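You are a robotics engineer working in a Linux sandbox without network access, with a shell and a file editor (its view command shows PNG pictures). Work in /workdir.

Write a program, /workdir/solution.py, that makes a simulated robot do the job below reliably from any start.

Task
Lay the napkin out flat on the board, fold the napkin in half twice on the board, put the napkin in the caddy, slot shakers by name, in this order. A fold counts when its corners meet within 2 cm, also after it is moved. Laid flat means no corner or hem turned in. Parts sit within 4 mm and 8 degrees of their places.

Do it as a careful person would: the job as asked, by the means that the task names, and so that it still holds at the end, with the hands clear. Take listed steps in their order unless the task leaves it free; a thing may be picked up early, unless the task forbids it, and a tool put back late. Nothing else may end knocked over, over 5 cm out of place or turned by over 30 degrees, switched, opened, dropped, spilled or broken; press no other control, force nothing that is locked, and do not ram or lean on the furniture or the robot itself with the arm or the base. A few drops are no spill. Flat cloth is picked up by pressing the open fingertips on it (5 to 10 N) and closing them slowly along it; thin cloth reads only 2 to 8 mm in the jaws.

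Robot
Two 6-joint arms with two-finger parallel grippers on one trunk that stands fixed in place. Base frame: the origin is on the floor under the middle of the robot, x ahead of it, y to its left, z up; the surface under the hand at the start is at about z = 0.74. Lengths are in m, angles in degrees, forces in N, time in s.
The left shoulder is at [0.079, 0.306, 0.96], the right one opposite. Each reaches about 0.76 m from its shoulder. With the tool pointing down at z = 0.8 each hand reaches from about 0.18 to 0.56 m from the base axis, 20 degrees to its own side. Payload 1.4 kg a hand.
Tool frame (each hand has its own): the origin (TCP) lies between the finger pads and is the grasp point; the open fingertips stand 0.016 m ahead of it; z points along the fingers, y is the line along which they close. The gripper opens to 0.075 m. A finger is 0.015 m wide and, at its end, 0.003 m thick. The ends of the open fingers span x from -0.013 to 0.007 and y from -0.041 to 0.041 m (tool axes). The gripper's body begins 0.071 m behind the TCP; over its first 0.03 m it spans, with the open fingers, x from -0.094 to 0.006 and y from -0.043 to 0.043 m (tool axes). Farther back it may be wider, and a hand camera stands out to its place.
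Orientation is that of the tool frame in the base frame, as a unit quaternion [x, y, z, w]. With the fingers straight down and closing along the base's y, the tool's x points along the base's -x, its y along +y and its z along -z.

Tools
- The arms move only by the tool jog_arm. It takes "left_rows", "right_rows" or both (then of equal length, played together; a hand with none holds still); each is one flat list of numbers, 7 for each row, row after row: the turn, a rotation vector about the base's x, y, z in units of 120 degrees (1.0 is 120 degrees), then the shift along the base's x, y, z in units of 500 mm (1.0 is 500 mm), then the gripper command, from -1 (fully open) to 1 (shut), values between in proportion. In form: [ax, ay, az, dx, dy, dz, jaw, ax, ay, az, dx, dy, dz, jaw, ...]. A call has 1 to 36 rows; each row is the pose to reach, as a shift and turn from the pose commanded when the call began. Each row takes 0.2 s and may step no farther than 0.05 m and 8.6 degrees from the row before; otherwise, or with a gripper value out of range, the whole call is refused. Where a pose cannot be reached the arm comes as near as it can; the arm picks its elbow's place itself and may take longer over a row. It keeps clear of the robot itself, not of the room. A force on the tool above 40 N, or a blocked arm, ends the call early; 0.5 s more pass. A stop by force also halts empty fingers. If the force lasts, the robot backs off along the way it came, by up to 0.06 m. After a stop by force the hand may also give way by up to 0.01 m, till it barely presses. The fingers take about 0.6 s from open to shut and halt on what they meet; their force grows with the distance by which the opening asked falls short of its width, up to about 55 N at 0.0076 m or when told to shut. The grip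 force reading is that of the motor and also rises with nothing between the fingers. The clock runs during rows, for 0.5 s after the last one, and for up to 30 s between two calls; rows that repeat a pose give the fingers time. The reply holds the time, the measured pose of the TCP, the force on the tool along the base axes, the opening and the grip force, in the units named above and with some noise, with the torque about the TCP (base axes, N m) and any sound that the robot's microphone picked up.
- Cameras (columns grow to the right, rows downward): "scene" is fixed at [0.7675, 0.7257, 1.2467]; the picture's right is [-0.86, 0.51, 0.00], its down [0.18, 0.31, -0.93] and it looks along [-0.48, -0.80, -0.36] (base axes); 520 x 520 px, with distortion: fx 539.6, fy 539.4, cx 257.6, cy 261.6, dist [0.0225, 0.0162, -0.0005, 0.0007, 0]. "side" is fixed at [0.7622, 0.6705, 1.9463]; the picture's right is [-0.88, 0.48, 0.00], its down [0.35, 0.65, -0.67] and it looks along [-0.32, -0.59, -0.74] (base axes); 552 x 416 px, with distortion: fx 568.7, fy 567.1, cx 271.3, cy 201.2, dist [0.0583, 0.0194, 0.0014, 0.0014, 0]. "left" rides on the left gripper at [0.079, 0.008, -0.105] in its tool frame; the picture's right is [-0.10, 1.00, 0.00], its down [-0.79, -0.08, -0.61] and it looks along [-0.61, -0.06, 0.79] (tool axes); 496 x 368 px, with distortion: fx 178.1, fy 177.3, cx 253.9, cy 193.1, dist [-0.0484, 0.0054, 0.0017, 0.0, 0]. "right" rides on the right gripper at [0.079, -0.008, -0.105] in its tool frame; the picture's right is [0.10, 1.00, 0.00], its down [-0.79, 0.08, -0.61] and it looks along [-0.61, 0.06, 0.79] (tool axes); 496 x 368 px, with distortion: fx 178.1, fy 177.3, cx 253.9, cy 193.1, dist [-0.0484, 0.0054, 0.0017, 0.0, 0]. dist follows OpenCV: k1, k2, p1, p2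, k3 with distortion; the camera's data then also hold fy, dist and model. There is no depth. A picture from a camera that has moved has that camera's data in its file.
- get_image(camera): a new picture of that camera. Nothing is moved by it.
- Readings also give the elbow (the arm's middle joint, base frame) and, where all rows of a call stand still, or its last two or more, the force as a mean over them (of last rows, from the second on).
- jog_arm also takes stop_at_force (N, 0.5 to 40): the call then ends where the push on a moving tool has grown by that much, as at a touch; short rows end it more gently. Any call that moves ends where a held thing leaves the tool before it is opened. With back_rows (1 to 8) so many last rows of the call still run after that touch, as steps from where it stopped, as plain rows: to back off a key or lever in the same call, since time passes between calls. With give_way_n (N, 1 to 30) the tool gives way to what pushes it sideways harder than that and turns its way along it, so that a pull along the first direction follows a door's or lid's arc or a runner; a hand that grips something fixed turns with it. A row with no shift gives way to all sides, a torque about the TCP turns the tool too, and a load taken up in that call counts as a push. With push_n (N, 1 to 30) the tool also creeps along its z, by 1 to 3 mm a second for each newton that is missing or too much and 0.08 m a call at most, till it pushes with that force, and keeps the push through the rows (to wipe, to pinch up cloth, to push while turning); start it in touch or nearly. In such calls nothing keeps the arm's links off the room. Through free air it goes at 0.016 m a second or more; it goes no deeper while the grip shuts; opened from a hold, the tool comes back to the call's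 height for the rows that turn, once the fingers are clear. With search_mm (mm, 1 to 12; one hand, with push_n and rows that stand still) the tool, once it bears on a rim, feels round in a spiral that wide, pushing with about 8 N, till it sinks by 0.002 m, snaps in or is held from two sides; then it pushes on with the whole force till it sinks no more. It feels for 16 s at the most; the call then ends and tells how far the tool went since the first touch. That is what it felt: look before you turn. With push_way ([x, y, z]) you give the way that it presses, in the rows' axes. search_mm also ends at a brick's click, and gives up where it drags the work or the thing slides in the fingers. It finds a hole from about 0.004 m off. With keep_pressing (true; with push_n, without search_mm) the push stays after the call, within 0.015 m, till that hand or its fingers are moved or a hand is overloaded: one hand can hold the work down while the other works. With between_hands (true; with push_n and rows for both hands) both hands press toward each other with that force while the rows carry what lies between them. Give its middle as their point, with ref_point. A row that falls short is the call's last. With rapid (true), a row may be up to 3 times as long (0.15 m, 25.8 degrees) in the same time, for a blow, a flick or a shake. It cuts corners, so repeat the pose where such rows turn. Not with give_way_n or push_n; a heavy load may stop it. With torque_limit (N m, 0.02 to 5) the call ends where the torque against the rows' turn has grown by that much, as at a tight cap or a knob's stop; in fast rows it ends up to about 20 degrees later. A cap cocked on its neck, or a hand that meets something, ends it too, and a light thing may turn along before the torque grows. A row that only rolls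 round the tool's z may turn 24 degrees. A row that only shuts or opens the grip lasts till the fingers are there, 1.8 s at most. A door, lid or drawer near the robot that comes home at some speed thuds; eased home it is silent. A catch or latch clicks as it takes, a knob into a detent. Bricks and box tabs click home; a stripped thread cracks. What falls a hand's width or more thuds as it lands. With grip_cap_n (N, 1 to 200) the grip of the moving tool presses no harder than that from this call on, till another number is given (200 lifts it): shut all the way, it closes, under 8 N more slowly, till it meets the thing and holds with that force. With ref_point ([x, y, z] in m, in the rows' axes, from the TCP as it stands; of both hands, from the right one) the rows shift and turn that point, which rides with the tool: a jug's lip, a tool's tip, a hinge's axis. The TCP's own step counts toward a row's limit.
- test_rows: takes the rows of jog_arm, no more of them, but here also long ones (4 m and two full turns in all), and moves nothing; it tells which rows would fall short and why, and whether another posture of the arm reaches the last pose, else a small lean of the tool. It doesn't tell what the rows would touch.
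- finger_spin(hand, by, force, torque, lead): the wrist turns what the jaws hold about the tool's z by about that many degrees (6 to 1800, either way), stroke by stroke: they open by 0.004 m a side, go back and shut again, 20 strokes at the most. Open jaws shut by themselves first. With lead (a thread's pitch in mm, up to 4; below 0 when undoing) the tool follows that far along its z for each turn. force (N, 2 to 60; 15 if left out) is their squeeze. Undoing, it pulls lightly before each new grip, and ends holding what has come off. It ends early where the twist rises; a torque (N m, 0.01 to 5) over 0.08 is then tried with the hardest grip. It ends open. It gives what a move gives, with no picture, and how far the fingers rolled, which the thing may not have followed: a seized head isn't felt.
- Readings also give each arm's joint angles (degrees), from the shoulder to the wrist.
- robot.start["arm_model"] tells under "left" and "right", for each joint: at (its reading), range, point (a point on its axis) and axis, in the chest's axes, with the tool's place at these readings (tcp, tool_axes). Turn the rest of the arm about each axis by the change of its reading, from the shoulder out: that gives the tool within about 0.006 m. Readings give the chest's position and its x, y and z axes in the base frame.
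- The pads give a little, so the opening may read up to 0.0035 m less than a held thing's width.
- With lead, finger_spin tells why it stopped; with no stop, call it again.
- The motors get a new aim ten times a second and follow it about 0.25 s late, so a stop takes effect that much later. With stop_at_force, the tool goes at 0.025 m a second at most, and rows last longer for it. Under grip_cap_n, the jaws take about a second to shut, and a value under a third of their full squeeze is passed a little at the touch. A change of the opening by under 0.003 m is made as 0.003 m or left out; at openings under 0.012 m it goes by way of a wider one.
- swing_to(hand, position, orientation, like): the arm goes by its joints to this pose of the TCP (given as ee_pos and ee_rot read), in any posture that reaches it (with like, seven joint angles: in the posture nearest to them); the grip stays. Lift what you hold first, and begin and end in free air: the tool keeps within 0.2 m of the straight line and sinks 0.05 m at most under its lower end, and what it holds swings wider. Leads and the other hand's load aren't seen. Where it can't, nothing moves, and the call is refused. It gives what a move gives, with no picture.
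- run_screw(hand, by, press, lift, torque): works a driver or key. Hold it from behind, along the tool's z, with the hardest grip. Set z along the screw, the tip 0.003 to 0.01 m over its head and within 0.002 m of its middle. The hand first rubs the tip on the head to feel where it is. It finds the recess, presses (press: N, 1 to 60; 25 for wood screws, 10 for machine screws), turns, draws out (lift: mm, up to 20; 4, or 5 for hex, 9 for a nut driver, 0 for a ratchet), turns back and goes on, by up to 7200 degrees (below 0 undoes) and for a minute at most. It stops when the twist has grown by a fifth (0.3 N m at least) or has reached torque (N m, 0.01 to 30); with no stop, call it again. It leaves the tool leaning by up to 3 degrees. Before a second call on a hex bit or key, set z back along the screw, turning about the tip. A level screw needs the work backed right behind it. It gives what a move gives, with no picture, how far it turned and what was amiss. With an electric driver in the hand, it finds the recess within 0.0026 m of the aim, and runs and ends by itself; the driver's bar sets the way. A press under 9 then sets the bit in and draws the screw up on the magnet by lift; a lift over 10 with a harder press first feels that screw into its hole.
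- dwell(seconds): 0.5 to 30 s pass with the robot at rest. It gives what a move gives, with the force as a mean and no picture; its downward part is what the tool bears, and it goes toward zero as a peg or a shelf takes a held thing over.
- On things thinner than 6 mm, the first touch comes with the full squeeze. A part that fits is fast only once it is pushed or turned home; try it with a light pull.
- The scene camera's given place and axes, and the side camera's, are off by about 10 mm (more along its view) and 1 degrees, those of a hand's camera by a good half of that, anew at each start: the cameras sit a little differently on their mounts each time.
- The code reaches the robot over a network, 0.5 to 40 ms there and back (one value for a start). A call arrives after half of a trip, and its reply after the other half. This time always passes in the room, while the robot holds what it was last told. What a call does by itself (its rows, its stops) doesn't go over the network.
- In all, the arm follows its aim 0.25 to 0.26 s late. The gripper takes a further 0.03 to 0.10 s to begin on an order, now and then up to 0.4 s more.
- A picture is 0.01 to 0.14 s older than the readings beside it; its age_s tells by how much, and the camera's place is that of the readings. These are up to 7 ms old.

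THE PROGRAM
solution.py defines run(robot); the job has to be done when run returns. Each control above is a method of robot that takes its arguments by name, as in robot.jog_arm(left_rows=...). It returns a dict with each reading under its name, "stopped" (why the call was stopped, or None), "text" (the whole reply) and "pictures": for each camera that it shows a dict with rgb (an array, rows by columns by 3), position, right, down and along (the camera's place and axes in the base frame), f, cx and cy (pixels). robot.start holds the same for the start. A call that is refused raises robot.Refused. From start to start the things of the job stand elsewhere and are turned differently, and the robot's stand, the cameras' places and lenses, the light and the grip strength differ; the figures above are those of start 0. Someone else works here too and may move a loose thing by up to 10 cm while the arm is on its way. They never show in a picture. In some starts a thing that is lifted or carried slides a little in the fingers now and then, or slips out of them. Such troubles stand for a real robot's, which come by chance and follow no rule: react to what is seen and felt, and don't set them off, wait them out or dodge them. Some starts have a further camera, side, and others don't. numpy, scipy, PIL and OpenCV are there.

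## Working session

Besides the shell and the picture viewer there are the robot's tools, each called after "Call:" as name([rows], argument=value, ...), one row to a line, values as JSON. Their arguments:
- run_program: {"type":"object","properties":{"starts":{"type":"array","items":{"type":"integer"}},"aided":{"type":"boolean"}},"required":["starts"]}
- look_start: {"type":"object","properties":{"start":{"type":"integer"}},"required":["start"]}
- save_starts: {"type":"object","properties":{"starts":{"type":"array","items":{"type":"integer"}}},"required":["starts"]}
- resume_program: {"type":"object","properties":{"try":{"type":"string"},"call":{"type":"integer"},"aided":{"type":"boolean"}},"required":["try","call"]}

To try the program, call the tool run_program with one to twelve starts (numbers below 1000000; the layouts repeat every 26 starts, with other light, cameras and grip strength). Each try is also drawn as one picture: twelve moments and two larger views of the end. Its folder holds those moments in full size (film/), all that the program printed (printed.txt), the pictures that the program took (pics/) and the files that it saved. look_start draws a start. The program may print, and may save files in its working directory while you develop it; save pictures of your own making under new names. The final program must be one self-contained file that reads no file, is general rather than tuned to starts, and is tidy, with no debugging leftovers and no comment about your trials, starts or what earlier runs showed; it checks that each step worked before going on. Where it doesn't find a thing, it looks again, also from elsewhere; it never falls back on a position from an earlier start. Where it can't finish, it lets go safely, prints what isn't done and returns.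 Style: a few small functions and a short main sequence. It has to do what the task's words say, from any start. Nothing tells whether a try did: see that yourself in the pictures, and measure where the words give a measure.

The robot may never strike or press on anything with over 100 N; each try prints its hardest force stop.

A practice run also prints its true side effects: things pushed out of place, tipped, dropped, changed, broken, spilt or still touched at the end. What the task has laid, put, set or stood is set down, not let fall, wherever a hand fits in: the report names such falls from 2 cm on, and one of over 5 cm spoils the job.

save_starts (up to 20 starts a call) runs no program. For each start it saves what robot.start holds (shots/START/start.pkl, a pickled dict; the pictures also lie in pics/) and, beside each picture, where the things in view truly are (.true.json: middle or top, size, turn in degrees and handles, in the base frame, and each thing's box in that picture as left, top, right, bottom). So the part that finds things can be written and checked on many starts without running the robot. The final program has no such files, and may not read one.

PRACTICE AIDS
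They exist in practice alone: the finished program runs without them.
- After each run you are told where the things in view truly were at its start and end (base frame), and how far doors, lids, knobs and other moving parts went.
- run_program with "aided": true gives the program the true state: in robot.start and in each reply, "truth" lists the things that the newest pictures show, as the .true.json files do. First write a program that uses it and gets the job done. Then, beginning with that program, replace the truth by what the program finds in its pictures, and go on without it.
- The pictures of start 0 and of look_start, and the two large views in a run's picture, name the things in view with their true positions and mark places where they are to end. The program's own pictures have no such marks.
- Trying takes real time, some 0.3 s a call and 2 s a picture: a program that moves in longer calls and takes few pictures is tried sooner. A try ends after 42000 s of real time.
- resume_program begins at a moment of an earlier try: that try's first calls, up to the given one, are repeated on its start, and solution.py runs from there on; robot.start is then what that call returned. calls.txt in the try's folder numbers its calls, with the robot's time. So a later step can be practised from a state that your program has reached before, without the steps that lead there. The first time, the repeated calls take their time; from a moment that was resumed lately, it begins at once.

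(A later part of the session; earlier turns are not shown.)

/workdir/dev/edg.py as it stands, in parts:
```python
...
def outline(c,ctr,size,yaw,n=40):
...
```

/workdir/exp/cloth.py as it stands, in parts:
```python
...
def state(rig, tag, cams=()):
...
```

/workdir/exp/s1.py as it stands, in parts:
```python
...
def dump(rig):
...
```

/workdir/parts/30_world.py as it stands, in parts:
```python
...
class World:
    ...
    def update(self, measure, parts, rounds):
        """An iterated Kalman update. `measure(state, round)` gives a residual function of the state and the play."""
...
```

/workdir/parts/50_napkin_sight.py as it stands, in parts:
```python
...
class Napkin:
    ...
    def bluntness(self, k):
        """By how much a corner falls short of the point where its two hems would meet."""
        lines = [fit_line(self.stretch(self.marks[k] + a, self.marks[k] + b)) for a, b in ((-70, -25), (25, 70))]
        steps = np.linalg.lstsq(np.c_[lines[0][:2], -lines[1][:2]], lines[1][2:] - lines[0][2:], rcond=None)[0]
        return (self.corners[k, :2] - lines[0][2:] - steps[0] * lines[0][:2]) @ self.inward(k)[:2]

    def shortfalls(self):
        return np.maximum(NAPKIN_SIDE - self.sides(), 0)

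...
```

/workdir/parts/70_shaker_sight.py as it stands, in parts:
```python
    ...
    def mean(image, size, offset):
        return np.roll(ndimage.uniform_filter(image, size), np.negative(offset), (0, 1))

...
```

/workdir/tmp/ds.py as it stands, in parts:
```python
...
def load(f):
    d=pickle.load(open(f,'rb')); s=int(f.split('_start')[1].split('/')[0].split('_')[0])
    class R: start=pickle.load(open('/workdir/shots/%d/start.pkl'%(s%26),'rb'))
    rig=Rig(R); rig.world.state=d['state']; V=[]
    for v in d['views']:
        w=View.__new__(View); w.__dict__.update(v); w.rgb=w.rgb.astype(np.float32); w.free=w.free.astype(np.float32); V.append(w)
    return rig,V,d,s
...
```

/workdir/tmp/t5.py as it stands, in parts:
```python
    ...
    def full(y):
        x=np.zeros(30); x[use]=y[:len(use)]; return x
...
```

```bash
cd /workdir; for s in 3290 3279; do echo == $s; grep -h "@\|unroll\|STOP\|pick " runs/122_start$s*/log.txt | sed 's/, /,/g' | cut -c1-150; done; ls runs/122_start3290*/ | head -60
```

```text
== 3290
[17 27s] @start z[14  1  1  1] open 0.44 err [ 2 20 11  6] A0.42 [253 156 260 191] b[ -4 -35   0   4]
[31 45s] @draw_c z[6 1 1 1] open 0.70 err [ 3 20 24  3] A0.68 [271 159 296 313] b[ -1 -34   0   6]
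[44 62s] @draw_c z[8 1 1 1] open 0.82 err [ 4 26 25  3] A0.81 [280 252 303 308] b[-1  3 -9  6]
[58 78s] @draw_c z[4 1 1 1] open 0.92 err [ 3 26 26  0] A0.90 [307 262 310 310] b[-2 -1  0  7]
[70 94s] @draw_c z[4 1 1 1] open 0.95 err [ 3 26 25  0] A0.93 [312 259 311 317] b[2 0 5 6]
[70 94s] unroll 1 0 [6,59,7,0] [289,388,762]
[84 112s] @unroll z[4 1 1 1] open 0.81 err [ 3  5 29  1] A0.79 [307 163 316 316] b[ 1 -2  3  6]
[98 131s] @draw_c z[  4   1 -28   1] open 0.96 err [ 2 16 28  0] A0.94 [289 282 309 314] b[1 8 4 6]
[111 148s] @draw_c z[4 1 1 1] open 0.97 err [ 2  3 27  0] A0.95 [314 282 310 314] b[1 2 5 6]
[125 165s] @draw_c z[5 1 1 1] open 0.98 err [ 2  4 26  1] A0.95 [311 280 315 318] b[1 2 4 6]
[125 165s] unroll 1 0 [7,38,3,0] [291,388,762]
[139 183s] @unroll z[5 1 1 1] open 0.83 err [ 2  5 26  1] A0.81 [306 179 313 317] b[1 0 4 6]
[151 199s] @draw_c z[ 5  1 -4  1] open 0.98 err [ 2  2 27  1] A0.95 [313 282 313 316] b[1 1 4 6]
[164 216s] @draw_c z[5 1 1 1] open 0.98 err [ 3  4 26  2] A0.95 [313 280 313 316] b[2 3 5 4]
[164 216s] unroll 1 0 [5,37,5,2] [287,388,762]
[179 235s] @unroll z[5 1 1 1] open 0.83 err [ 3  7 24  1] A0.81 [303 175 310 317] b[  1 -31   7   6]
[190 251s] @draw_c z[  5   1 -12   1] open 0.98 err [ 2  5 26  1] A0.95 [310 277 312 315] b[1 7 5 6]
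[203 268s] @draw_c z[5 1 1 1] open 0.98 err [ 2  3 24  1] A0.95 [312 281 310 317] b[1 2 6 5]
[203 268s] unroll 2 1 [5,37,7,1] [297,6,762]
[216 284s] @unroll z[5 1 1 1] open 0.83 err [ 3  3 22  2] A0.81 [312 188 309 316] b[1 3 7 5]
[229 301s] @draw_c z[5 1 1 1] open 0.98 err [ 2  2 25  0] A0.95 [312 282 312 314] b[1 3 5 5]
[243 317s] @draw_c z[5 1 1 1] open 0.98 err [ 3  3 24  2] A0.96 [312 280 313 319] b[2 2 5 4]
[243 317s] unroll 1 0 [5,38,4,0] [284,387,762]
[256 335s] @unroll z[5 1 1 1] open 0.84 err [ 2  3 21  1] A0.82 [307 185 304 319] b[  1 -36  18   5]
[267 351s] @draw_c z[ 5  1 -8  1] open 0.98 err [ 1  3 26  1] A0.96 [311 279 311 316] b[1 5 6 5]
[281 368s] @draw_c z[5 1 1 1] open 0.98 err [ 2  3 24  1] A0.96 [313 279 311 317] b[1 2 7 5]
== 3279
[17 23s] @start z[14  1  5  1] open 0.41 err [ 3  6 15  9] A0.40 [256 135 264 194] b[ -1 -16  10   0]
[32 48s] @draw_c z[1 1 4 1] open 0.61 err [ 3  7 36  2] A0.58 [290 145 212 308] b[  0 -49  42  11]
[44 64s] @draw_c z[1 1 1 1] open 0.81 err [ 3  5 28  2] A0.78 [300 272 266 301] b[ 0  8 31  8]
[56 79s] @draw_c z[ 1  1 -4  1] open 0.94 err [3 2 4 1] A0.91 [306 306 294 310] b[ 0  2 14  5]
[70 102s] @draw_c z[ 1  1 -4  1] open 0.94 err [3 3 4 2] A0.91 [304 307 293 311] b[ 0  4 14  6]
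[70 102s] unroll 2 0 [13,10,24,7] [279,-204,762]
[85 121s] @unroll z[  1   1 -21   1] open 0.85 err [ 3 17  5 14] A0.81 [287 309 224 297] b[ 0  5 10  4]
[99 144s] @draw_c z[  1   1 -21   1] open 0.85 err [ 3  7  3 14] A0.82 [299 303 224 297] b[0 6 8 3]
[111 161s] @draw_c z[  8   1 -16  -2] open 0.96 err [ 3  5 12  4] A0.93 [299 296 310 310] b[0 6 2 2]
[124 179s] @draw_c z[8 1 1 1] open 0.96 err [3 2 4 2] A0.94 [308 310 304 307] b[0 6 6 3]
[134 193s] @draw_c z[8 1 0 1] open 0.96 err [3 0 3 2] A0.94 [313 314 300 312] b[0 2 6 2]
[134 193s] unroll 3 0 [5,3,18,6] [546,-266,762]
[148 210s] @unroll z[7 1 0 1] open 0.87 err [3 0 2 2] A0.85 [312 315 315 223] b[ 0  0  4 -4]
[161 228s] @draw_c z[2 1 1 1] open 0.96 err [3 3 3 1] A0.93 [308 307 302 311] b[-1  2  4  4]
[175 250s] @draw_c z[2 1 1 1] open 0.96 err [3 4 2 1] A0.93 [307 306 301 312] b[0 5 4 3]
[187 267s] @draw_c z[2 1 1 1] open 0.96 err [3 2 3 1] A0.93 [293 312 312 310] b[0 4 5 3]
[201 283s] @draw_c z[2 1 1 1] open 0.97 err [2 1 2 0] A0.95 [301 314 314 311] b[-1  4  3  3]
[219 305s] pick True [('l','t9',[-1,3],0.0014),('r','t0',[-2,3],0.0022)]
[223 314s] @first_ z[  0   1  84 101] open 0.60 err [43  5 11 58] A0.57 [200 282 183 324] b[ 1 -8  7  8]
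[227 324s] @first_ z[  1   1  84 104] open 0.61 err [67  3  3 61] A0.58 [215 310 172 344] b[-24  -2   6  -1]
[230 328s] @first_ z[ 1  1 46 61] open 0.49 err [ 90   2   1 133] A0.41 [150 317 174 309] b[-8 -2  5 11]
[243 344s] @strip z[0 1 2 3] open 0.50 err [145   2   4 149] A0.49 [150 309 151 327] b[ 1 -1  3  2]
[256 360s] pick True [('r','t3',[-7,-1],0.0022)]
[259 361s] @peek z[ 1 45 56  2] open 0.46 err [115  28 126 162] A0.33 [156 106 187 267] b[ 0 10  2 10]
[263 367s] @peek z[ 1 12 28  2] open 0.48 err [125   5   0 146] A0.44 [134 286 151 328] b[18  8  1  0]
[280 387s] pick True [('l','t3',[5,2],0.0019)]
[287 392s] @peek z[  1 122 133   2] open 0.32 err [127  44   2 153] A0.30 [171 163 159 179] b[-19  11   3  -1]
[291 396s] @peek z[ 1 66 78  3] open 0.25 err [201 105   1 259] A0.28 [196 151 286 162] b[9 9 3 3]
[299 403s] @peek z[ 1 20 31  2] open 0.27 err [246 138  20 131] A0.29 [217 119 150 172] b[14  5  5  0]
calls.pkl
calls.txt
cp017.pkl
cp031.pkl
cp044.pkl
cp058.pkl
cp070.pkl
cp084.pkl
cp098.pkl
cp111.pkl
cp125.pkl
cp139.pkl
cp151.pkl
cp164.pkl
cp179.pkl
cp190.pkl
cp203.pkl
cp216.pkl
cp229.pkl
cp243.pkl
cp256.pkl
cp267.pkl
cp281.pkl
film
film.png
k017_start.pkl
k031_draw_corner.pkl
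k044_draw_corner.pkl
k058_draw_corner.pkl
k070_draw_corner.pkl
k084_unroll_corn.pkl
k098_draw_corner.pkl
k111_draw_corner.pkl
k125_draw_corner.pkl
k139_unroll_corn.pkl
k151_draw_corner.pkl
k164_draw_corner.pkl
k179_unroll_corn.pkl
k190_draw_corner.pkl
k203_draw_corner.pkl
k216_unroll_corn.pkl
k229_draw_corner.pkl
k243_draw_corner.pkl
k256_unroll_corn.pkl
k267_draw_corner.pkl
k281_draw_corner.pkl
log.txt
pics
printed.txt
s017_start.png
s031_draw_corner.png
s044_draw_corner.png
s058_draw_corner.png
s070_draw_corner.png
s084_unroll_corn.png
s098_draw_corner.png
s111_draw_corner.png
s125_draw_corner.png
s139_unroll_corn.png
s151_draw_corner.png
```

```bash
cd /workdir; cat tmp/seq2.py; python3 tmp/seq2.py 122:3290 220 7
```

```text
import sys,glob,cv2,numpy as np,re
# usage: seq2.py run:start[:from:to] width per_row
w,per=int(sys.argv[2]),int(sys.argv[3]); ims=[]
for spec in sys.argv[1].split(','):
    p=spec.split(':'); fs=sorted(glob.glob('/workdir/runs/%s_start%s/k[0-9]*.pkl'%(p[0],p[1])))
    if len(p)>2: fs=fs[int(p[2]):int(p[3])]
    for f in fs:
        g=re.sub(r'/k(\d+_\w+)\.pkl',r'/s\1.png',f); im=cv2.resize(cv2.imread(g),(w,w),interpolation=cv2.INTER_AREA)
        cv2.putText(im,p[1]+' '+g.split('/')[-1][1:10],(3,12),0,0.42,(0,255,255),1); ims.append(im)
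    while len(ims)%per: ims.append(ims[0]*0)
cv2.imwrite('/workdir/tmp/m.png',np.vstack([np.hstack(ims[i:i+per]) for i in range(0,len(ims),per)]))
```

View /workdir/tmp/m.png

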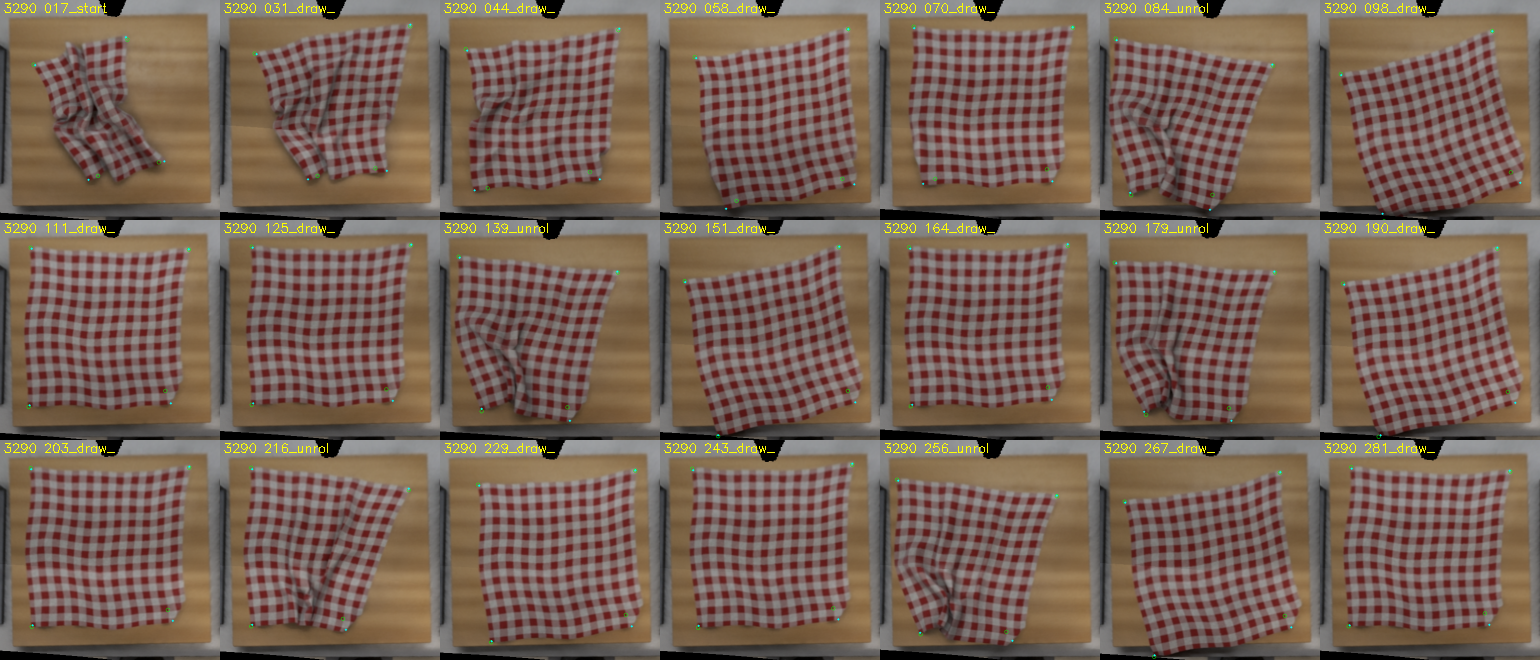

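```bash
cd /workdir; sed -n 1,96p parts/30_world.py; ls tmp/*.py | tr '\n' ' '; ls runs | cut -c1-3 | uniq -c | tail -14
```

```text
# ---------------------------------------------------------------- calibration

class World:
    """Estimates the arms' errors and the poses of board and caddy together, from the hands' pictures."""

    PARTS = {"left": slice(0, 20), "right": slice(20, 40), "board": slice(40, 43), "caddy": slice(43, 46)}
    BOXES = {"board": (BOARD_SIZE, is_board), "caddy": (CADDY_SIZE, is_caddy)}
    PLAY = np.r_[[0.001] * 3, [0.003] * 3]          # what the joints' play adds to one picture
    LOST = np.array([0.025, 0.025, 0.06])

    def __init__(self, start):
        self.arms = {hand: Arm(start["arm_model"][hand], start["chest position"]) for hand in HANDS}
        self.state = np.zeros(46)
        self.covariance = np.diag(np.r_[Arm.ERROR_SPREAD, Arm.ERROR_SPREAD, self.LOST, self.LOST] ** 2)

    def reset(self, name, xy):
        part = self.PARTS[name]
        self.state[part] = [xy[0], xy[1], 0]
        self.covariance[part, :] = self.covariance[:, part] = 0
        self.covariance[part, part] = np.diag(self.LOST ** 2)

    def loosen(self):
        """Allows for board and caddy having slid a little."""
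        self.covariance[40:, 40:] += np.diag(np.tile([0.003, 0.003, 0.008], 2) ** 2)

    def frame(self, name, state=None):
        """The frame of the board or caddy, at the middle of its underside."""
        x, y, yaw = (self.state if state is None else state)[self.PARTS[name]]
        return pose([x, y, TABLE_Z], turn(yaw * UP))

    def correction(self, hand, q, state=None):
        return self.arms[hand].correction(q, (self.state if state is None else state)[self.PARTS[hand]])

    def mount(self, hand, state=None):
        """The true camera in the frame of the camera as given."""
        errors = (self.state if state is None else state)[self.PARTS[hand]]
        return pose(errors[14:17], turn(errors[17:20]))

    def update(self, measure, parts, rounds):
        """An iterated Kalman update. `measure(state, round)` gives a residual function of the state and the play."""
        prior = np.r_[self.state, np.zeros(6)]
        information = np.zeros((52, 52))
        information[:46, :46] = np.linalg.inv(self.covariance)
        information[46:, 46:] = np.diag(self.PLAY ** -2.0)
        active = np.r_[tuple(self.PARTS[part] for part in parts) + (slice(46, 52),)]
        state, total = prior.copy(), information
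        for scale in rounds:
            residual = measure(state, scale)
            for _ in range(3):
                error = residual(state)
                jacobian = np.zeros((len(error), 52))
                for k in active:
                    jacobian[:, k] = (residual(state + 1e-5 * np.eye(52)[k]) - error) / 1e-5
                weighted = jacobian.T / (1 + (error / scale) ** 2)
                total = information + weighted @ jacobian
                state -= np.linalg.solve(total, weighted @ error + information @ (state - prior))
        self.state, self.covariance = state[:46], np.linalg.inv(total)[:46, :46]
        return state

    def register(self, hand, view, q, rough=False):
        """Fits a hand's picture to the outlines of board and caddy; returns how many edge points of each were found and in view."""
        given, counts = view.given_pose, {}

        def camera(state):
            return nudged(self.correction(hand, q, state) @ given @ self.mount(hand, state), state[46:])

        def measure(state, scale):
            view.pose, edges = camera(state), {}
            for name, (size, belongs) in self.BOXES.items():
                T = self.frame(name, state)
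                points, outward, along = box_outline(size, apply(np.linalg.inv(T), view.place))
                found, uv, normal = find_edges(view, apply(T, points), outward @ T[:3, :3].T, along @ T[:3, :3].T,
                                               belongs, round(6 * scale))
                edges[name] = points[found], uv, normal
                counts[name] = found.sum(), view.colours(apply(T, points))[1].sum()

            def residual(state):
                T = camera(state)
                return np.concatenate([((view.project(apply(self.frame(name, state), points), T) - uv) * normal).sum(1)
                                       for name, (points, uv, normal) in edges.items()])
            return residual

        view.pose = camera(self.update(measure, (hand, "board", "caddy"), (5, 3, 1.5, 0.5) if rough else (1.5, 0.5)))
        return counts

    def register_fingers(self, hand, view, brightness):
        """Fits the camera's mount to where it sees the open fingertips; returns whether it saw both."""
        points = apply(view.tool_in_camera, [FINGER_POINT * [1, -1, 1], FINGER_POINT])
        seen = [find_fingertip(brightness, uv) for uv in view.project(points, self.mount(hand))]
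        if any(tip is None for tip in seen):
            return False
        self.update(lambda *_: lambda state: 2 * (view.project(points, self.mount(hand, state)) - seen).ravel(),
                    (hand,), (100,))
        return True
tmp/60_cloth_shake.py tmp/60_cloth_v2.py tmp/60_cloth_v3.py tmp/60_old.py tmp/calls.py tmp/cl.py tmp/crop.py tmp/ds.py tmp/e1.py tmp/e120.py tmp/e121.py tmp/ed.py tmp/ev2.py tmp/ev_sv.py tmp/ev_sv0.py tmp/evn.py tmp/f1.py tmp/f2.py tmp/f3.py tmp/flaps.py tmp/gar.py tmp/h10.py tmp/h11.py tmp/h5.py tmp/h6.py tmp/h7.py tmp/h8.py tmp/h9.py tmp/hd.py tmp/hemv.py tmp/load.py tmp/ly.py tmp/ly2.py tmp/mk12.py tmp/mk14.py tmp/mk15.py tmp/mk16.py tmp/mk17.py tmp/mk18.py tmp/mk19.py tmp/mk3.py tmp/mk4.py tmp/mkr2.py tmp/mock.py tmp/mont.py tmp/nk.py tmp/notes.py tmp/pin.py tmp/raw.py tmp/reach.py tmp/rel.py tmp/rep.py tmp/replay.py tmp/seq.py tmp/seq2.py tmp/sh.py tmp/st2.py tmp/stages.py tmp/summ.py tmp/sv.py tmp/t1.py tmp/t10.py tmp/t11.py tmp/t12.py tmp/t2.py tmp/t20.py tmp/t21.py tmp/t22.py tmp/t3.py tmp/t4.py tmp/t5.py tmp/t6.py tmp/t7.py tmp/t8.py tmp/t9.py tmp/tab.py tmp/tab2.py tmp/tailpics.py tmp/tails.py tmp/tilts.py tmp/tq.py tmp/tuck.py tmp/u1.py tmp/u2.py tmp/v5.py tmp/v6.py tmp/v7.py tmp/vv.py tmp/zoomc.py      12 109
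     12 110
     12 111
     12 112
      1 113
      1 114
     12 115
     12 116
     12 117
     12 118
     12 119
     12 120
     12 121
     12 122
```

```bash
cd /workdir; cat > tmp/flawset.py <<'E'
import sys,glob,pickle,re,numpy as np,os
from multiprocessing import Pool
src=''.join(open(f).read() for f in sorted(glob.glob('/workdir/parts/*.py')))
G={}; exec(src,G)
class W:
    def __init__(s,st): s.state=st
    def frame(s,name): x,y,a=s.state[40:43]; return G['pose']([x,y,G['TABLE_Z']],G['turn'](a*G['UP']))
class R: pass
def one(f):
    try:
        d=pickle.load(open(f,'rb'))
        if d['open']<0.78 or d['C'] is None: return None
        V=[]
        for v in d['views']:
            w=G['View'].__new__(G['View']); w.__dict__.update(v,rgb=v['rgb'].astype(np.float32),free=v['free'].astype(np.float32)); V.append(w)
        r=R(); r.world=W(d['state']); n=G['napkin_on_board'](r,V)
        return n and dict(f=f,n=n.__dict__,C=d['C'],open=d['open'],board=d['state'][40:43])
    except Exception as e: return None
fs=[f for r in range(115,123) for t in ('draw_corner','unroll_corn','start') for f in glob.glob('/workdir/runs/%d_*/k*_%s.pkl'%(r,t))]
print(len(fs))
with Pool(2) as p: out=[o for o in p.map(one,fs,chunksize=4) if o]
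pickle.dump(out,open('/workdir/tmp/flawset.pkl','wb')); print(len(out))
E
time OMP_NUM_THREADS=1 python3 tmp/flawset.py
```

```text
808
596
real	1m41.779s
user	3m0.206s
sys	0m16.580s
```

```bash
cd /workdir; cat > tmp/flaw2.py <<'E'
import glob,pickle,numpy as np
src=''.join(open(f).read() for f in sorted(glob.glob('/workdir/parts/*.py')))
G={}; exec(src,G); N=G['Napkin']
D=pickle.load(open('/workdir/tmp/flawset.pkl','rb'))
rows=[]
for d in D:
    n=N.__new__(N); n.__dict__.update(d['n'])
    if n.area<0.86: continue
    C=d['C']
    for k in range(4):
        e=np.linalg.norm((C-n.corners[k])[:,:2],axis=1); j=e.argmin()
        m=n.marks[k]; P=lambda i:n.outline[(m+i)%len(n.outline)]
        ang=lambda r:np.degrees(np.arccos(G['unit'](P(r)-P(0))@G['unit'](P(-r)-P(0))))
        sf=n.shortfalls()
        rows.append((k,e.min()*1000,(C[j,2]-G['BOARD_Z'])*1000,ang(15),ang(25),ang(35),ang(50),n.bluntness(k)*1000,sf[k]*1000,sf[k-1]*1000,n.area,len(rows)//4,d['f']))
R=np.array([r[:-1] for r in rows]); np.set_printoptions(suppress=True,precision=1,linewidth=200)
print(len(R))
for k in range(4):
    for name,sel in (('ok',R[:,1]<7),('mid',(R[:,1]>=7)&(R[:,1]<15)),('tucked',R[:,1]>=15)):
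        S=R[sel&(R[:,0]==k)&(R[:,2]>-3)]
        if len(S): print(k,name,len(S),'| ang15',np.percentile(S[:,3],[5,50,95]),'ang25',np.percentile(S[:,4],[5,50,95]),'ang35',np.percentile(S[:,5],[5,50,95]),'ang50',np.percentile(S[:,6],[5,50,95]),'b',np.percentile(S[:,7],[5,50,95]))
pickle.dump((R,[r[-1] for r in rows]),open('/workdir/tmp/flawrows.pkl','wb'))
E
python3 tmp/flaw2.py
```

```text
1768
0 ok 437 | ang15 [ 91.6  98.8 104. ] ang25 [87.  92.9 96.5] ang35 [84.3 89.1 91.7] ang50 [82.8 85.3 88.5] b [-1.5  2.5  3.7]
0 mid 4 | ang15 [ 86.8 109.7 126.8] ang25 [106.5 109.8 112.6] ang35 [ 96.4 104.9 106.6] ang50 [94.5 95.5 96.1] b [3.9 6.8 7.2]
0 tucked 1 | ang15 [73.3 73.3 73.3] ang25 [77.9 77.9 77.9] ang35 [94.4 94.4 94.4] ang50 [87.8 87.8 87.8] b [3.9 3.9 3.9]
1 ok 249 | ang15 [102.7 113.5 122.5] ang25 [ 94.9 101.4 108.7] ang35 [ 92.   98.2 104.5] ang50 [ 90.5  95.7 100. ] b [1.9 4.4 7.4]
1 mid 29 | ang15 [ 95.2 110.1 123.4] ang25 [ 88.2 105.4 119.2] ang35 [ 83.6 104.4 114.9] ang50 [ 84.  102.  112.6] b [-2.5  4.1  8.4]
1 tucked 139 | ang15 [106.8 118.4 128.2] ang25 [100.9 109.3 121.7] ang35 [ 96.9 106.1 117.6] ang50 [ 96.7 104.  115.1] b [-2.8  3.4  7.8]
2 ok 364 | ang15 [ 92.9 104.4 108.9] ang25 [ 88.   98.3 103.7] ang35 [85.6 93.7 98.1] ang50 [85.4 89.9 94.5] b [0.2 4.8 6.9]
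2 mid 20 | ang15 [ 97.6 113.6 136.4] ang25 [ 98.5 111.7 122.7] ang35 [ 94.  104.8 113.4] ang50 [ 92.2  98.8 104.5] b [ 1.1  7.9 12. ]
2 tucked 54 | ang15 [121.3 133.9 139.7] ang25 [115.5 129.8 135.6] ang35 [108.3 128.5 134.1] ang50 [102.1 120.4 127.7] b [ 2.2  9.5 11.7]
3 ok 441 | ang15 [82.3 88.8 97.3] ang25 [81.5 86.8 91.6] ang35 [79.5 82.8 86.3] ang50 [75.3 78.1 81. ] b [3.  5.4 8. ]
3 tucked 1 | ang15 [86.7 86.7 86.7] ang25 [82.9 82.9 82.9] ang35 [92.1 92.1 92.1] ang50 [103.4 103.4 103.4] b [-7.8 -7.8 -7.8]
```

```bash
cd /workdir; cat > tmp/flaw3.py <<'E'
import pickle,numpy as np
np.set_printoptions(suppress=True,precision=0,linewidth=200)
R,F=pickle.load(open('/workdir/tmp/flawrows.pkl','rb')); R=R.reshape(-1,4,R.shape[1]); F=F[::4]
flat=(R[:,0,10]>0.93)&(R[:,:,8].max(1)<22)&(R[:,:,7].max(1)<10)
bad=(R[:,:,1]>=12)&(R[:,:,2]>-3)
print('flat',flat.sum(),'flat but bad',(flat&bad.any(1)).sum(),'not flat',(~flat).sum(),'not flat, none bad',(~flat&~bad.any(1)).sum())
sel=~flat&bad.any(1)&np.array(['draw' in f for f in F])
for name,sc in [('old',R[:,:,8]+R[:,:,9]+2*abs(R[:,:,7])+[0,20,0,12])]+[('w%.1f p%d t%d'%(w,p,t),R[:,:,8]+R[:,:,9]+w*np.maximum(R[:,:,5]-t,0)+[0,p,0,0]) for w in (0.7,1.5,3) for p in (0,8,15) for t in (90,100)]:
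    k=sc.argmax(1); print(name,bad[np.arange(len(R)),k][sel].mean().round(3),sel.sum())
for i in np.where(flat&bad.any(1))[0]: print(F[i][14:50],'err',R[i,:,1],'z',R[i,:,2],'ang',R[i,:,5],'sf',R[i,:,8],R[i,0,10].round(2))
print()
for i in np.where(~flat&~bad.any(1)&np.array(['draw' in f for f in F])&(R[:,0,10]>0.925))[0][:60]: print(F[i][14:50],'err',R[i,:,1],'z',R[i,:,2],'ang',R[i,:,5],'sf',R[i,:,8],'b',R[i,:,7],R[i,0,10].round(3))
E
python3 tmp/flaw3.py
```

```text
flat 217 flat but bad 27 not flat 225 not flat, none bad 46
old 0.721 179
w0.7 p0 t90 0.916 179
w0.7 p0 t100 0.883 179
w0.7 p8 t90 0.939 179
w0.7 p8 t100 0.944 179
w0.7 p15 t90 0.939 179
w0.7 p15 t100 0.916 179
w1.5 p0 t90 0.939 179
w1.5 p0 t100 0.916 179
w1.5 p8 t90 0.955 179
w1.5 p8 t100 0.966 179
w1.5 p15 t90 0.966 179
w1.5 p15 t100 0.966 179
w3.0 p0 t90 0.922 179
w3.0 p0 t100 0.933 179
w3.0 p8 t90 0.95 179
w3.0 p8 t100 0.972 179
w3.0 p15 t90 0.961 179
w3.0 p15 t100 0.983 179
115_start2456/k067_draw_corner.pkl err [ 3. 16.  2.  2.] z [1. 1. 1. 1.] ang [ 91. 110.  94.  82.] sf [ 9. 21.  4.  2.] 0.95
115_start2430/k062_draw_corner.pkl err [ 3. 14.  2.  2.] z [1. 1. 1. 1.] ang [ 93. 107.  94.  82.] sf [ 9. 20.  6.  4.] 0.95
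118_start3205/k050_draw_corner.pkl err [ 4. 15.  3.  3.] z [1. 1. 1. 5.] ang [ 87. 114.  97.  80.] sf [12. 21.  5. 10.] 0.93
118_start3213/k099_draw_corner.pkl err [ 2. 15.  3.  1.] z [1. 1. 1. 1.] ang [ 92. 112.  94.  84.] sf [11. 14.  8.  8.] 0.95
119_start3159/k088_draw_corner.pkl err [ 2. 13.  2.  1.] z [1. 1. 1. 1.] ang [ 88. 100.  94.  84.] sf [10. 16.  8.  6.] 0.93
119_start3206/k114_draw_corner.pkl err [ 2. 14.  3.  1.] z [1. 1. 1. 1.] ang [ 88. 114.  94.  84.] sf [ 6. 19.  8.  3.] 0.95
119_start3209/k461_draw_corner.pkl err [ 3. 16.  5.  1.] z [1. 1. 1. 1.] ang [ 90. 104.  94.  85.] sf [ 5. 21.  2.  4.] 0.97
119_start3209/k305_draw_corner.pkl err [ 2. 15.  4.  2.] z [1. 1. 1. 1.] ang [ 90. 107.  93.  85.] sf [ 1. 19.  8.  1.] 0.97
119_start3209/k269_draw_corner.pkl err [ 3. 14.  4.  2.] z [1. 1. 1. 1.] ang [ 90. 102.  94.  85.] sf [ 4. 20.  6.  3.] 0.96
119_start3209/k341_draw_corner.pkl err [ 2. 15.  3.  2.] z [1. 1. 1. 1.] ang [91. 98. 93. 84.] sf [ 4. 19.  5.  2.] 0.96
119_start3209/k388_draw_corner.pkl err [ 2. 16.  4.  1.] z [1. 1. 1. 1.] ang [ 90. 100.  93.  84.] sf [ 1. 17. 12.  0.] 0.97
119_start3209/k401_draw_corner.pkl err [ 3. 16.  3.  2.] z [1. 1. 1. 1.] ang [ 91. 104.  94.  86.] sf [ 2. 16.  4.  1.] 0.98
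119_start3209/k294_draw_corner.pkl err [ 3. 15.  4.  2.] z [1. 1. 1. 1.] ang [ 91. 102.  94.  84.] sf [ 7. 19.  5.  2.] 0.96
119_start3209/k353_draw_corner.pkl err [ 2. 15.  4.  2.] z [1. 1. 1. 1.] ang [ 92. 105.  93.  85.] sf [ 3. 19.  7.  0.] 0.97
119_start3209/k257_draw_corner.pkl err [ 3. 16.  4.  1.] z [1. 1. 1. 1.] ang [ 91. 110.  94.  86.] sf [ 5. 21.  2.  2.] 0.97
119_start3209/k366_draw_corner.pkl err [ 3. 16.  4.  2.] z [1. 1. 1. 1.] ang [ 90. 106.  93.  84.] sf [ 3. 20.  4.  0.] 0.97
119_start3209/k412_draw_corner.pkl err [ 3. 15.  4.  2.] z [1. 1. 1. 1.] ang [ 91. 105.  92.  84.] sf [ 4. 19.  5.  1.] 0.97
119_start3209/k448_draw_corner.pkl err [ 2. 15.  4.  1.] z [1. 1. 1. 2.] ang [91. 99. 95. 83.] sf [ 4. 19.  6.  2.] 0.96
119_start3209/k483_draw_corner.pkl err [ 3. 15.  4.  1.] z [1. 1. 1. 1.] ang [ 92. 106.  93.  86.] sf [10. 20.  2.  0.] 0.97
119_start3209/k508_draw_corner.pkl err [ 2. 15.  3.  2.] z [1. 1. 1. 1.] ang [ 91. 102.  93.  86.] sf [ 6. 18.  6.  4.] 0.97
119_start3209/k210_draw_corner.pkl err [ 3. 16.  4.  1.] z [1. 1. 1. 1.] ang [ 91. 104.  94.  83.] sf [13. 21.  2.  2.] 0.95
119_start3209/k520_draw_corner.pkl err [ 3. 15.  4.  1.] z [1. 1. 1. 1.] ang [ 92. 104.  93.  86.] sf [ 7. 22.  5.  5.] 0.96
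119_start3209/k436_draw_corner.pkl err [ 3. 15.  4.  0.] z [1. 1. 1. 2.] ang [ 91. 107.  94.  84.] sf [ 3. 20.  6.  2.] 0.97
119_start3209/k496_draw_corner.pkl err [ 3. 16.  4.  1.] z [1. 1. 1. 1.] ang [ 91. 107.  93.  86.] sf [ 3. 19.  3.  3.] 0.98
119_start3209/k316_draw_corner.pkl err [ 2. 16.  4.  2.] z [1. 1. 1. 1.] ang [ 91. 107.  93.  85.] sf [ 8. 19.  4.  0.] 0.97
121_start3259/k107_draw_corner.pkl err [ 4.  5. 16.  1.] z [ 1.  1. -1.  1.] ang [ 90.  93. 117.  86.] sf [ 3. 20.  8.  1.] 0.96
122_start3282/k059_draw_corner.pkl err [ 4. 17.  2.  3.] z [1. 1. 1. 6.] ang [ 85. 114.  93.  80.] sf [13. 20.  3.  9.] 0.93

119_start3159/k101_draw_corner.pkl err [ 3. 10.  3.  2.] z [1. 1. 1. 1.] ang [ 87. 114.  93.  85.] sf [12.  7.  7.  6.] b [ 2. 11.  5.  7.] 0.952
120_start3231/k054_draw_corner.pkl err [4. 1. 5. 2.] z [1. 1. 1. 5.] ang [86. 98. 94. 80.] sf [10. 12. 21.  7.] b [ -1.   5. -11.   6.] 0.926
120_start3225/k308_draw_corner.pkl err [ 1.  6. 11.  2.] z [  1. -21.  -7.   1.] ang [ 91.  95. 111.  83.] sf [ 8. 41.  9.  0.] b [3. 0. 9. 4.] 0.926
120_start3235/k464_draw_corner.pkl err [2. 4. 3. 1.] z [1. 1. 1. 2.] ang [ 90. 105.  92.  83.] sf [27. 16.  1.  1.] b [2. 4. 5. 5.] 0.935
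120_start3243/k095_draw_corner.pkl err [3. 2. 4. 3.] z [1. 1. 1. 1.] ang [88. 96. 93. 86.] sf [ 9.  5. 10. 11.] b [ 1. 10.  5.  8.] 0.927
120_start3228/k088_draw_corner.pkl err [4. 3. 4. 3.] z [1. 1. 1. 1.] ang [ 91. 100.  96.  80.] sf [19.  8.  5.  7.] b [3. 9. 7. 4.] 0.926
121_start3273/k103_draw_corner.pkl err [ 3. 16.  4.  2.] z [ 1. -7.  1.  2.] ang [ 89. 109.  97.  76.] sf [10. 21.  4.  4.] b [2. 1. 7. 5.] 0.93
121_start3251/k096_draw_corner.pkl err [ 3. 15.  4.  1.] z [  1. -21.   1.   2.] ang [ 88. 118.  95.  81.] sf [34.  5.  5.  8.] b [1. 8. 5. 5.] 0.929
121_start3257/k057_draw_corner.pkl err [3. 2. 5. 2.] z [1. 1. 1. 5.] ang [ 84. 103.  92.  80.] sf [10. 13. 21.  7.] b [ -1.   7. -11.   6.] 0.927
121_start3264/k121_draw_corner.pkl err [3. 9. 3. 1.] z [1. 1. 1. 5.] ang [ 86. 120.  96.  81.] sf [14. 26.  2.  2.] b [1. 6. 5. 5.] 0.946
121_start3264/k160_draw_corner.pkl err [ 3. 16.  8.  0.] z [  1. -21.   1.   5.] ang [ 90. 115. 106.  81.] sf [27. 11.  6.  4.] b [ 3. -1. 10.  5.] 0.951
121_start3264/k134_draw_corner.pkl err [4. 7. 2. 1.] z [1. 1. 1. 5.] ang [ 88. 117.  94.  81.] sf [ 9. 25.  4.  0.] b [3. 6. 4. 5.] 0.953
122_start3276/k056_draw_corner.pkl err [ 3. 12.  3.  2.] z [  1. -21.   1.   2.] ang [ 84. 127.  93.  84.] sf [35.  7.  4.  8.] b [-2.  7.  5.  8.] 0.928
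122_start3279/k187_draw_corner.pkl err [3. 3. 4. 2.] z [1. 1. 1. 2.] ang [87. 98. 98. 81.] sf [25.  5.  6.  8.] b [-1.  4.  5.  4.] 0.933
122_start3277/k095_draw_corner.pkl err [ 3. 10.  3.  2.] z [  1. -21.   1.   1.] ang [ 88. 119.  92.  81.] sf [16. 16.  2.  6.] b [ 2. 11.  2.  4.] 0.943
122_start3282/k099_draw_corner.pkl err [ 3. 11.  4.  2.] z [  1. -21.   1.   6.] ang [ 90. 119.  99.  81.] sf [20. 13.  4.  3.] b [ 3. 14.  7.  4.] 0.942
122_start3278/k058_draw_corner.pkl err [4. 4. 3. 1.] z [1. 1. 1. 1.] ang [85. 93. 93. 82.] sf [13.  5.  5. 14.] b [-1.  5.  6.  6.] 0.928
```

```bash
cd /workdir; cat > tmp/flaw4.py <<'E'
import pickle,numpy as np
np.set_printoptions(suppress=True,precision=0,linewidth=200)
R,F=pickle.load(open('/workdir/tmp/flawrows.pkl','rb')); R=R.reshape(-1,4,R.shape[1]); F=np.array(F[::4])
flat=(R[:,0,10]>0.92)&(R[:,:,8].max(1)<24)&(R[:,:,7].max(1)<11)&(R[:,:,2].min(1)>-3)
import matplotlib; matplotlib.use('Agg')
E
python3 - <<'E'
import pickle,numpy as np,cv2
np.set_printoptions(suppress=True,precision=0,linewidth=200)
R,F=pickle.load(open('/workdir/tmp/flawrows.pkl','rb')); R=R.reshape(-1,4,R.shape[1]); F=np.array(F[::4])
flat=(R[:,0,10]>0.92)&(R[:,:,8].max(1)<30)&(R[:,:,7].max(1)<11)&(R[:,:,2].min(1)>-3)
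ims=[]
for k,col in ((1,4),(1,5),(2,5)):
    im=np.full((500,500,3),255,np.uint8)
    for a in range(80,131,10): cv2.line(im,((a-80)*10,0),((a-80)*10,500),(220,220,220)); cv2.putText(im,str(a),((a-80)*10,495),0,0.4,(0,0,0))
    for s in range(0,50,5): cv2.line(im,(0,480-s*10),(500,480-s*10),(220,220,220)); cv2.putText(im,str(s),(0,480-s*10),0,0.4,(0,0,0))
    for r in R[flat]:
        e=r[k,1]; c=(0,0,255) if e>=12 else (0,160,255) if e>=7 else (0,160,0)
        cv2.circle(im,(int((r[k,col]-80)*10),int(480-10*r[1,8])),3,c,-1)
    ims.append(im)
cv2.imwrite('/workdir/tmp/m.png',np.hstack(ims))
E
```

```text
(no output)
```

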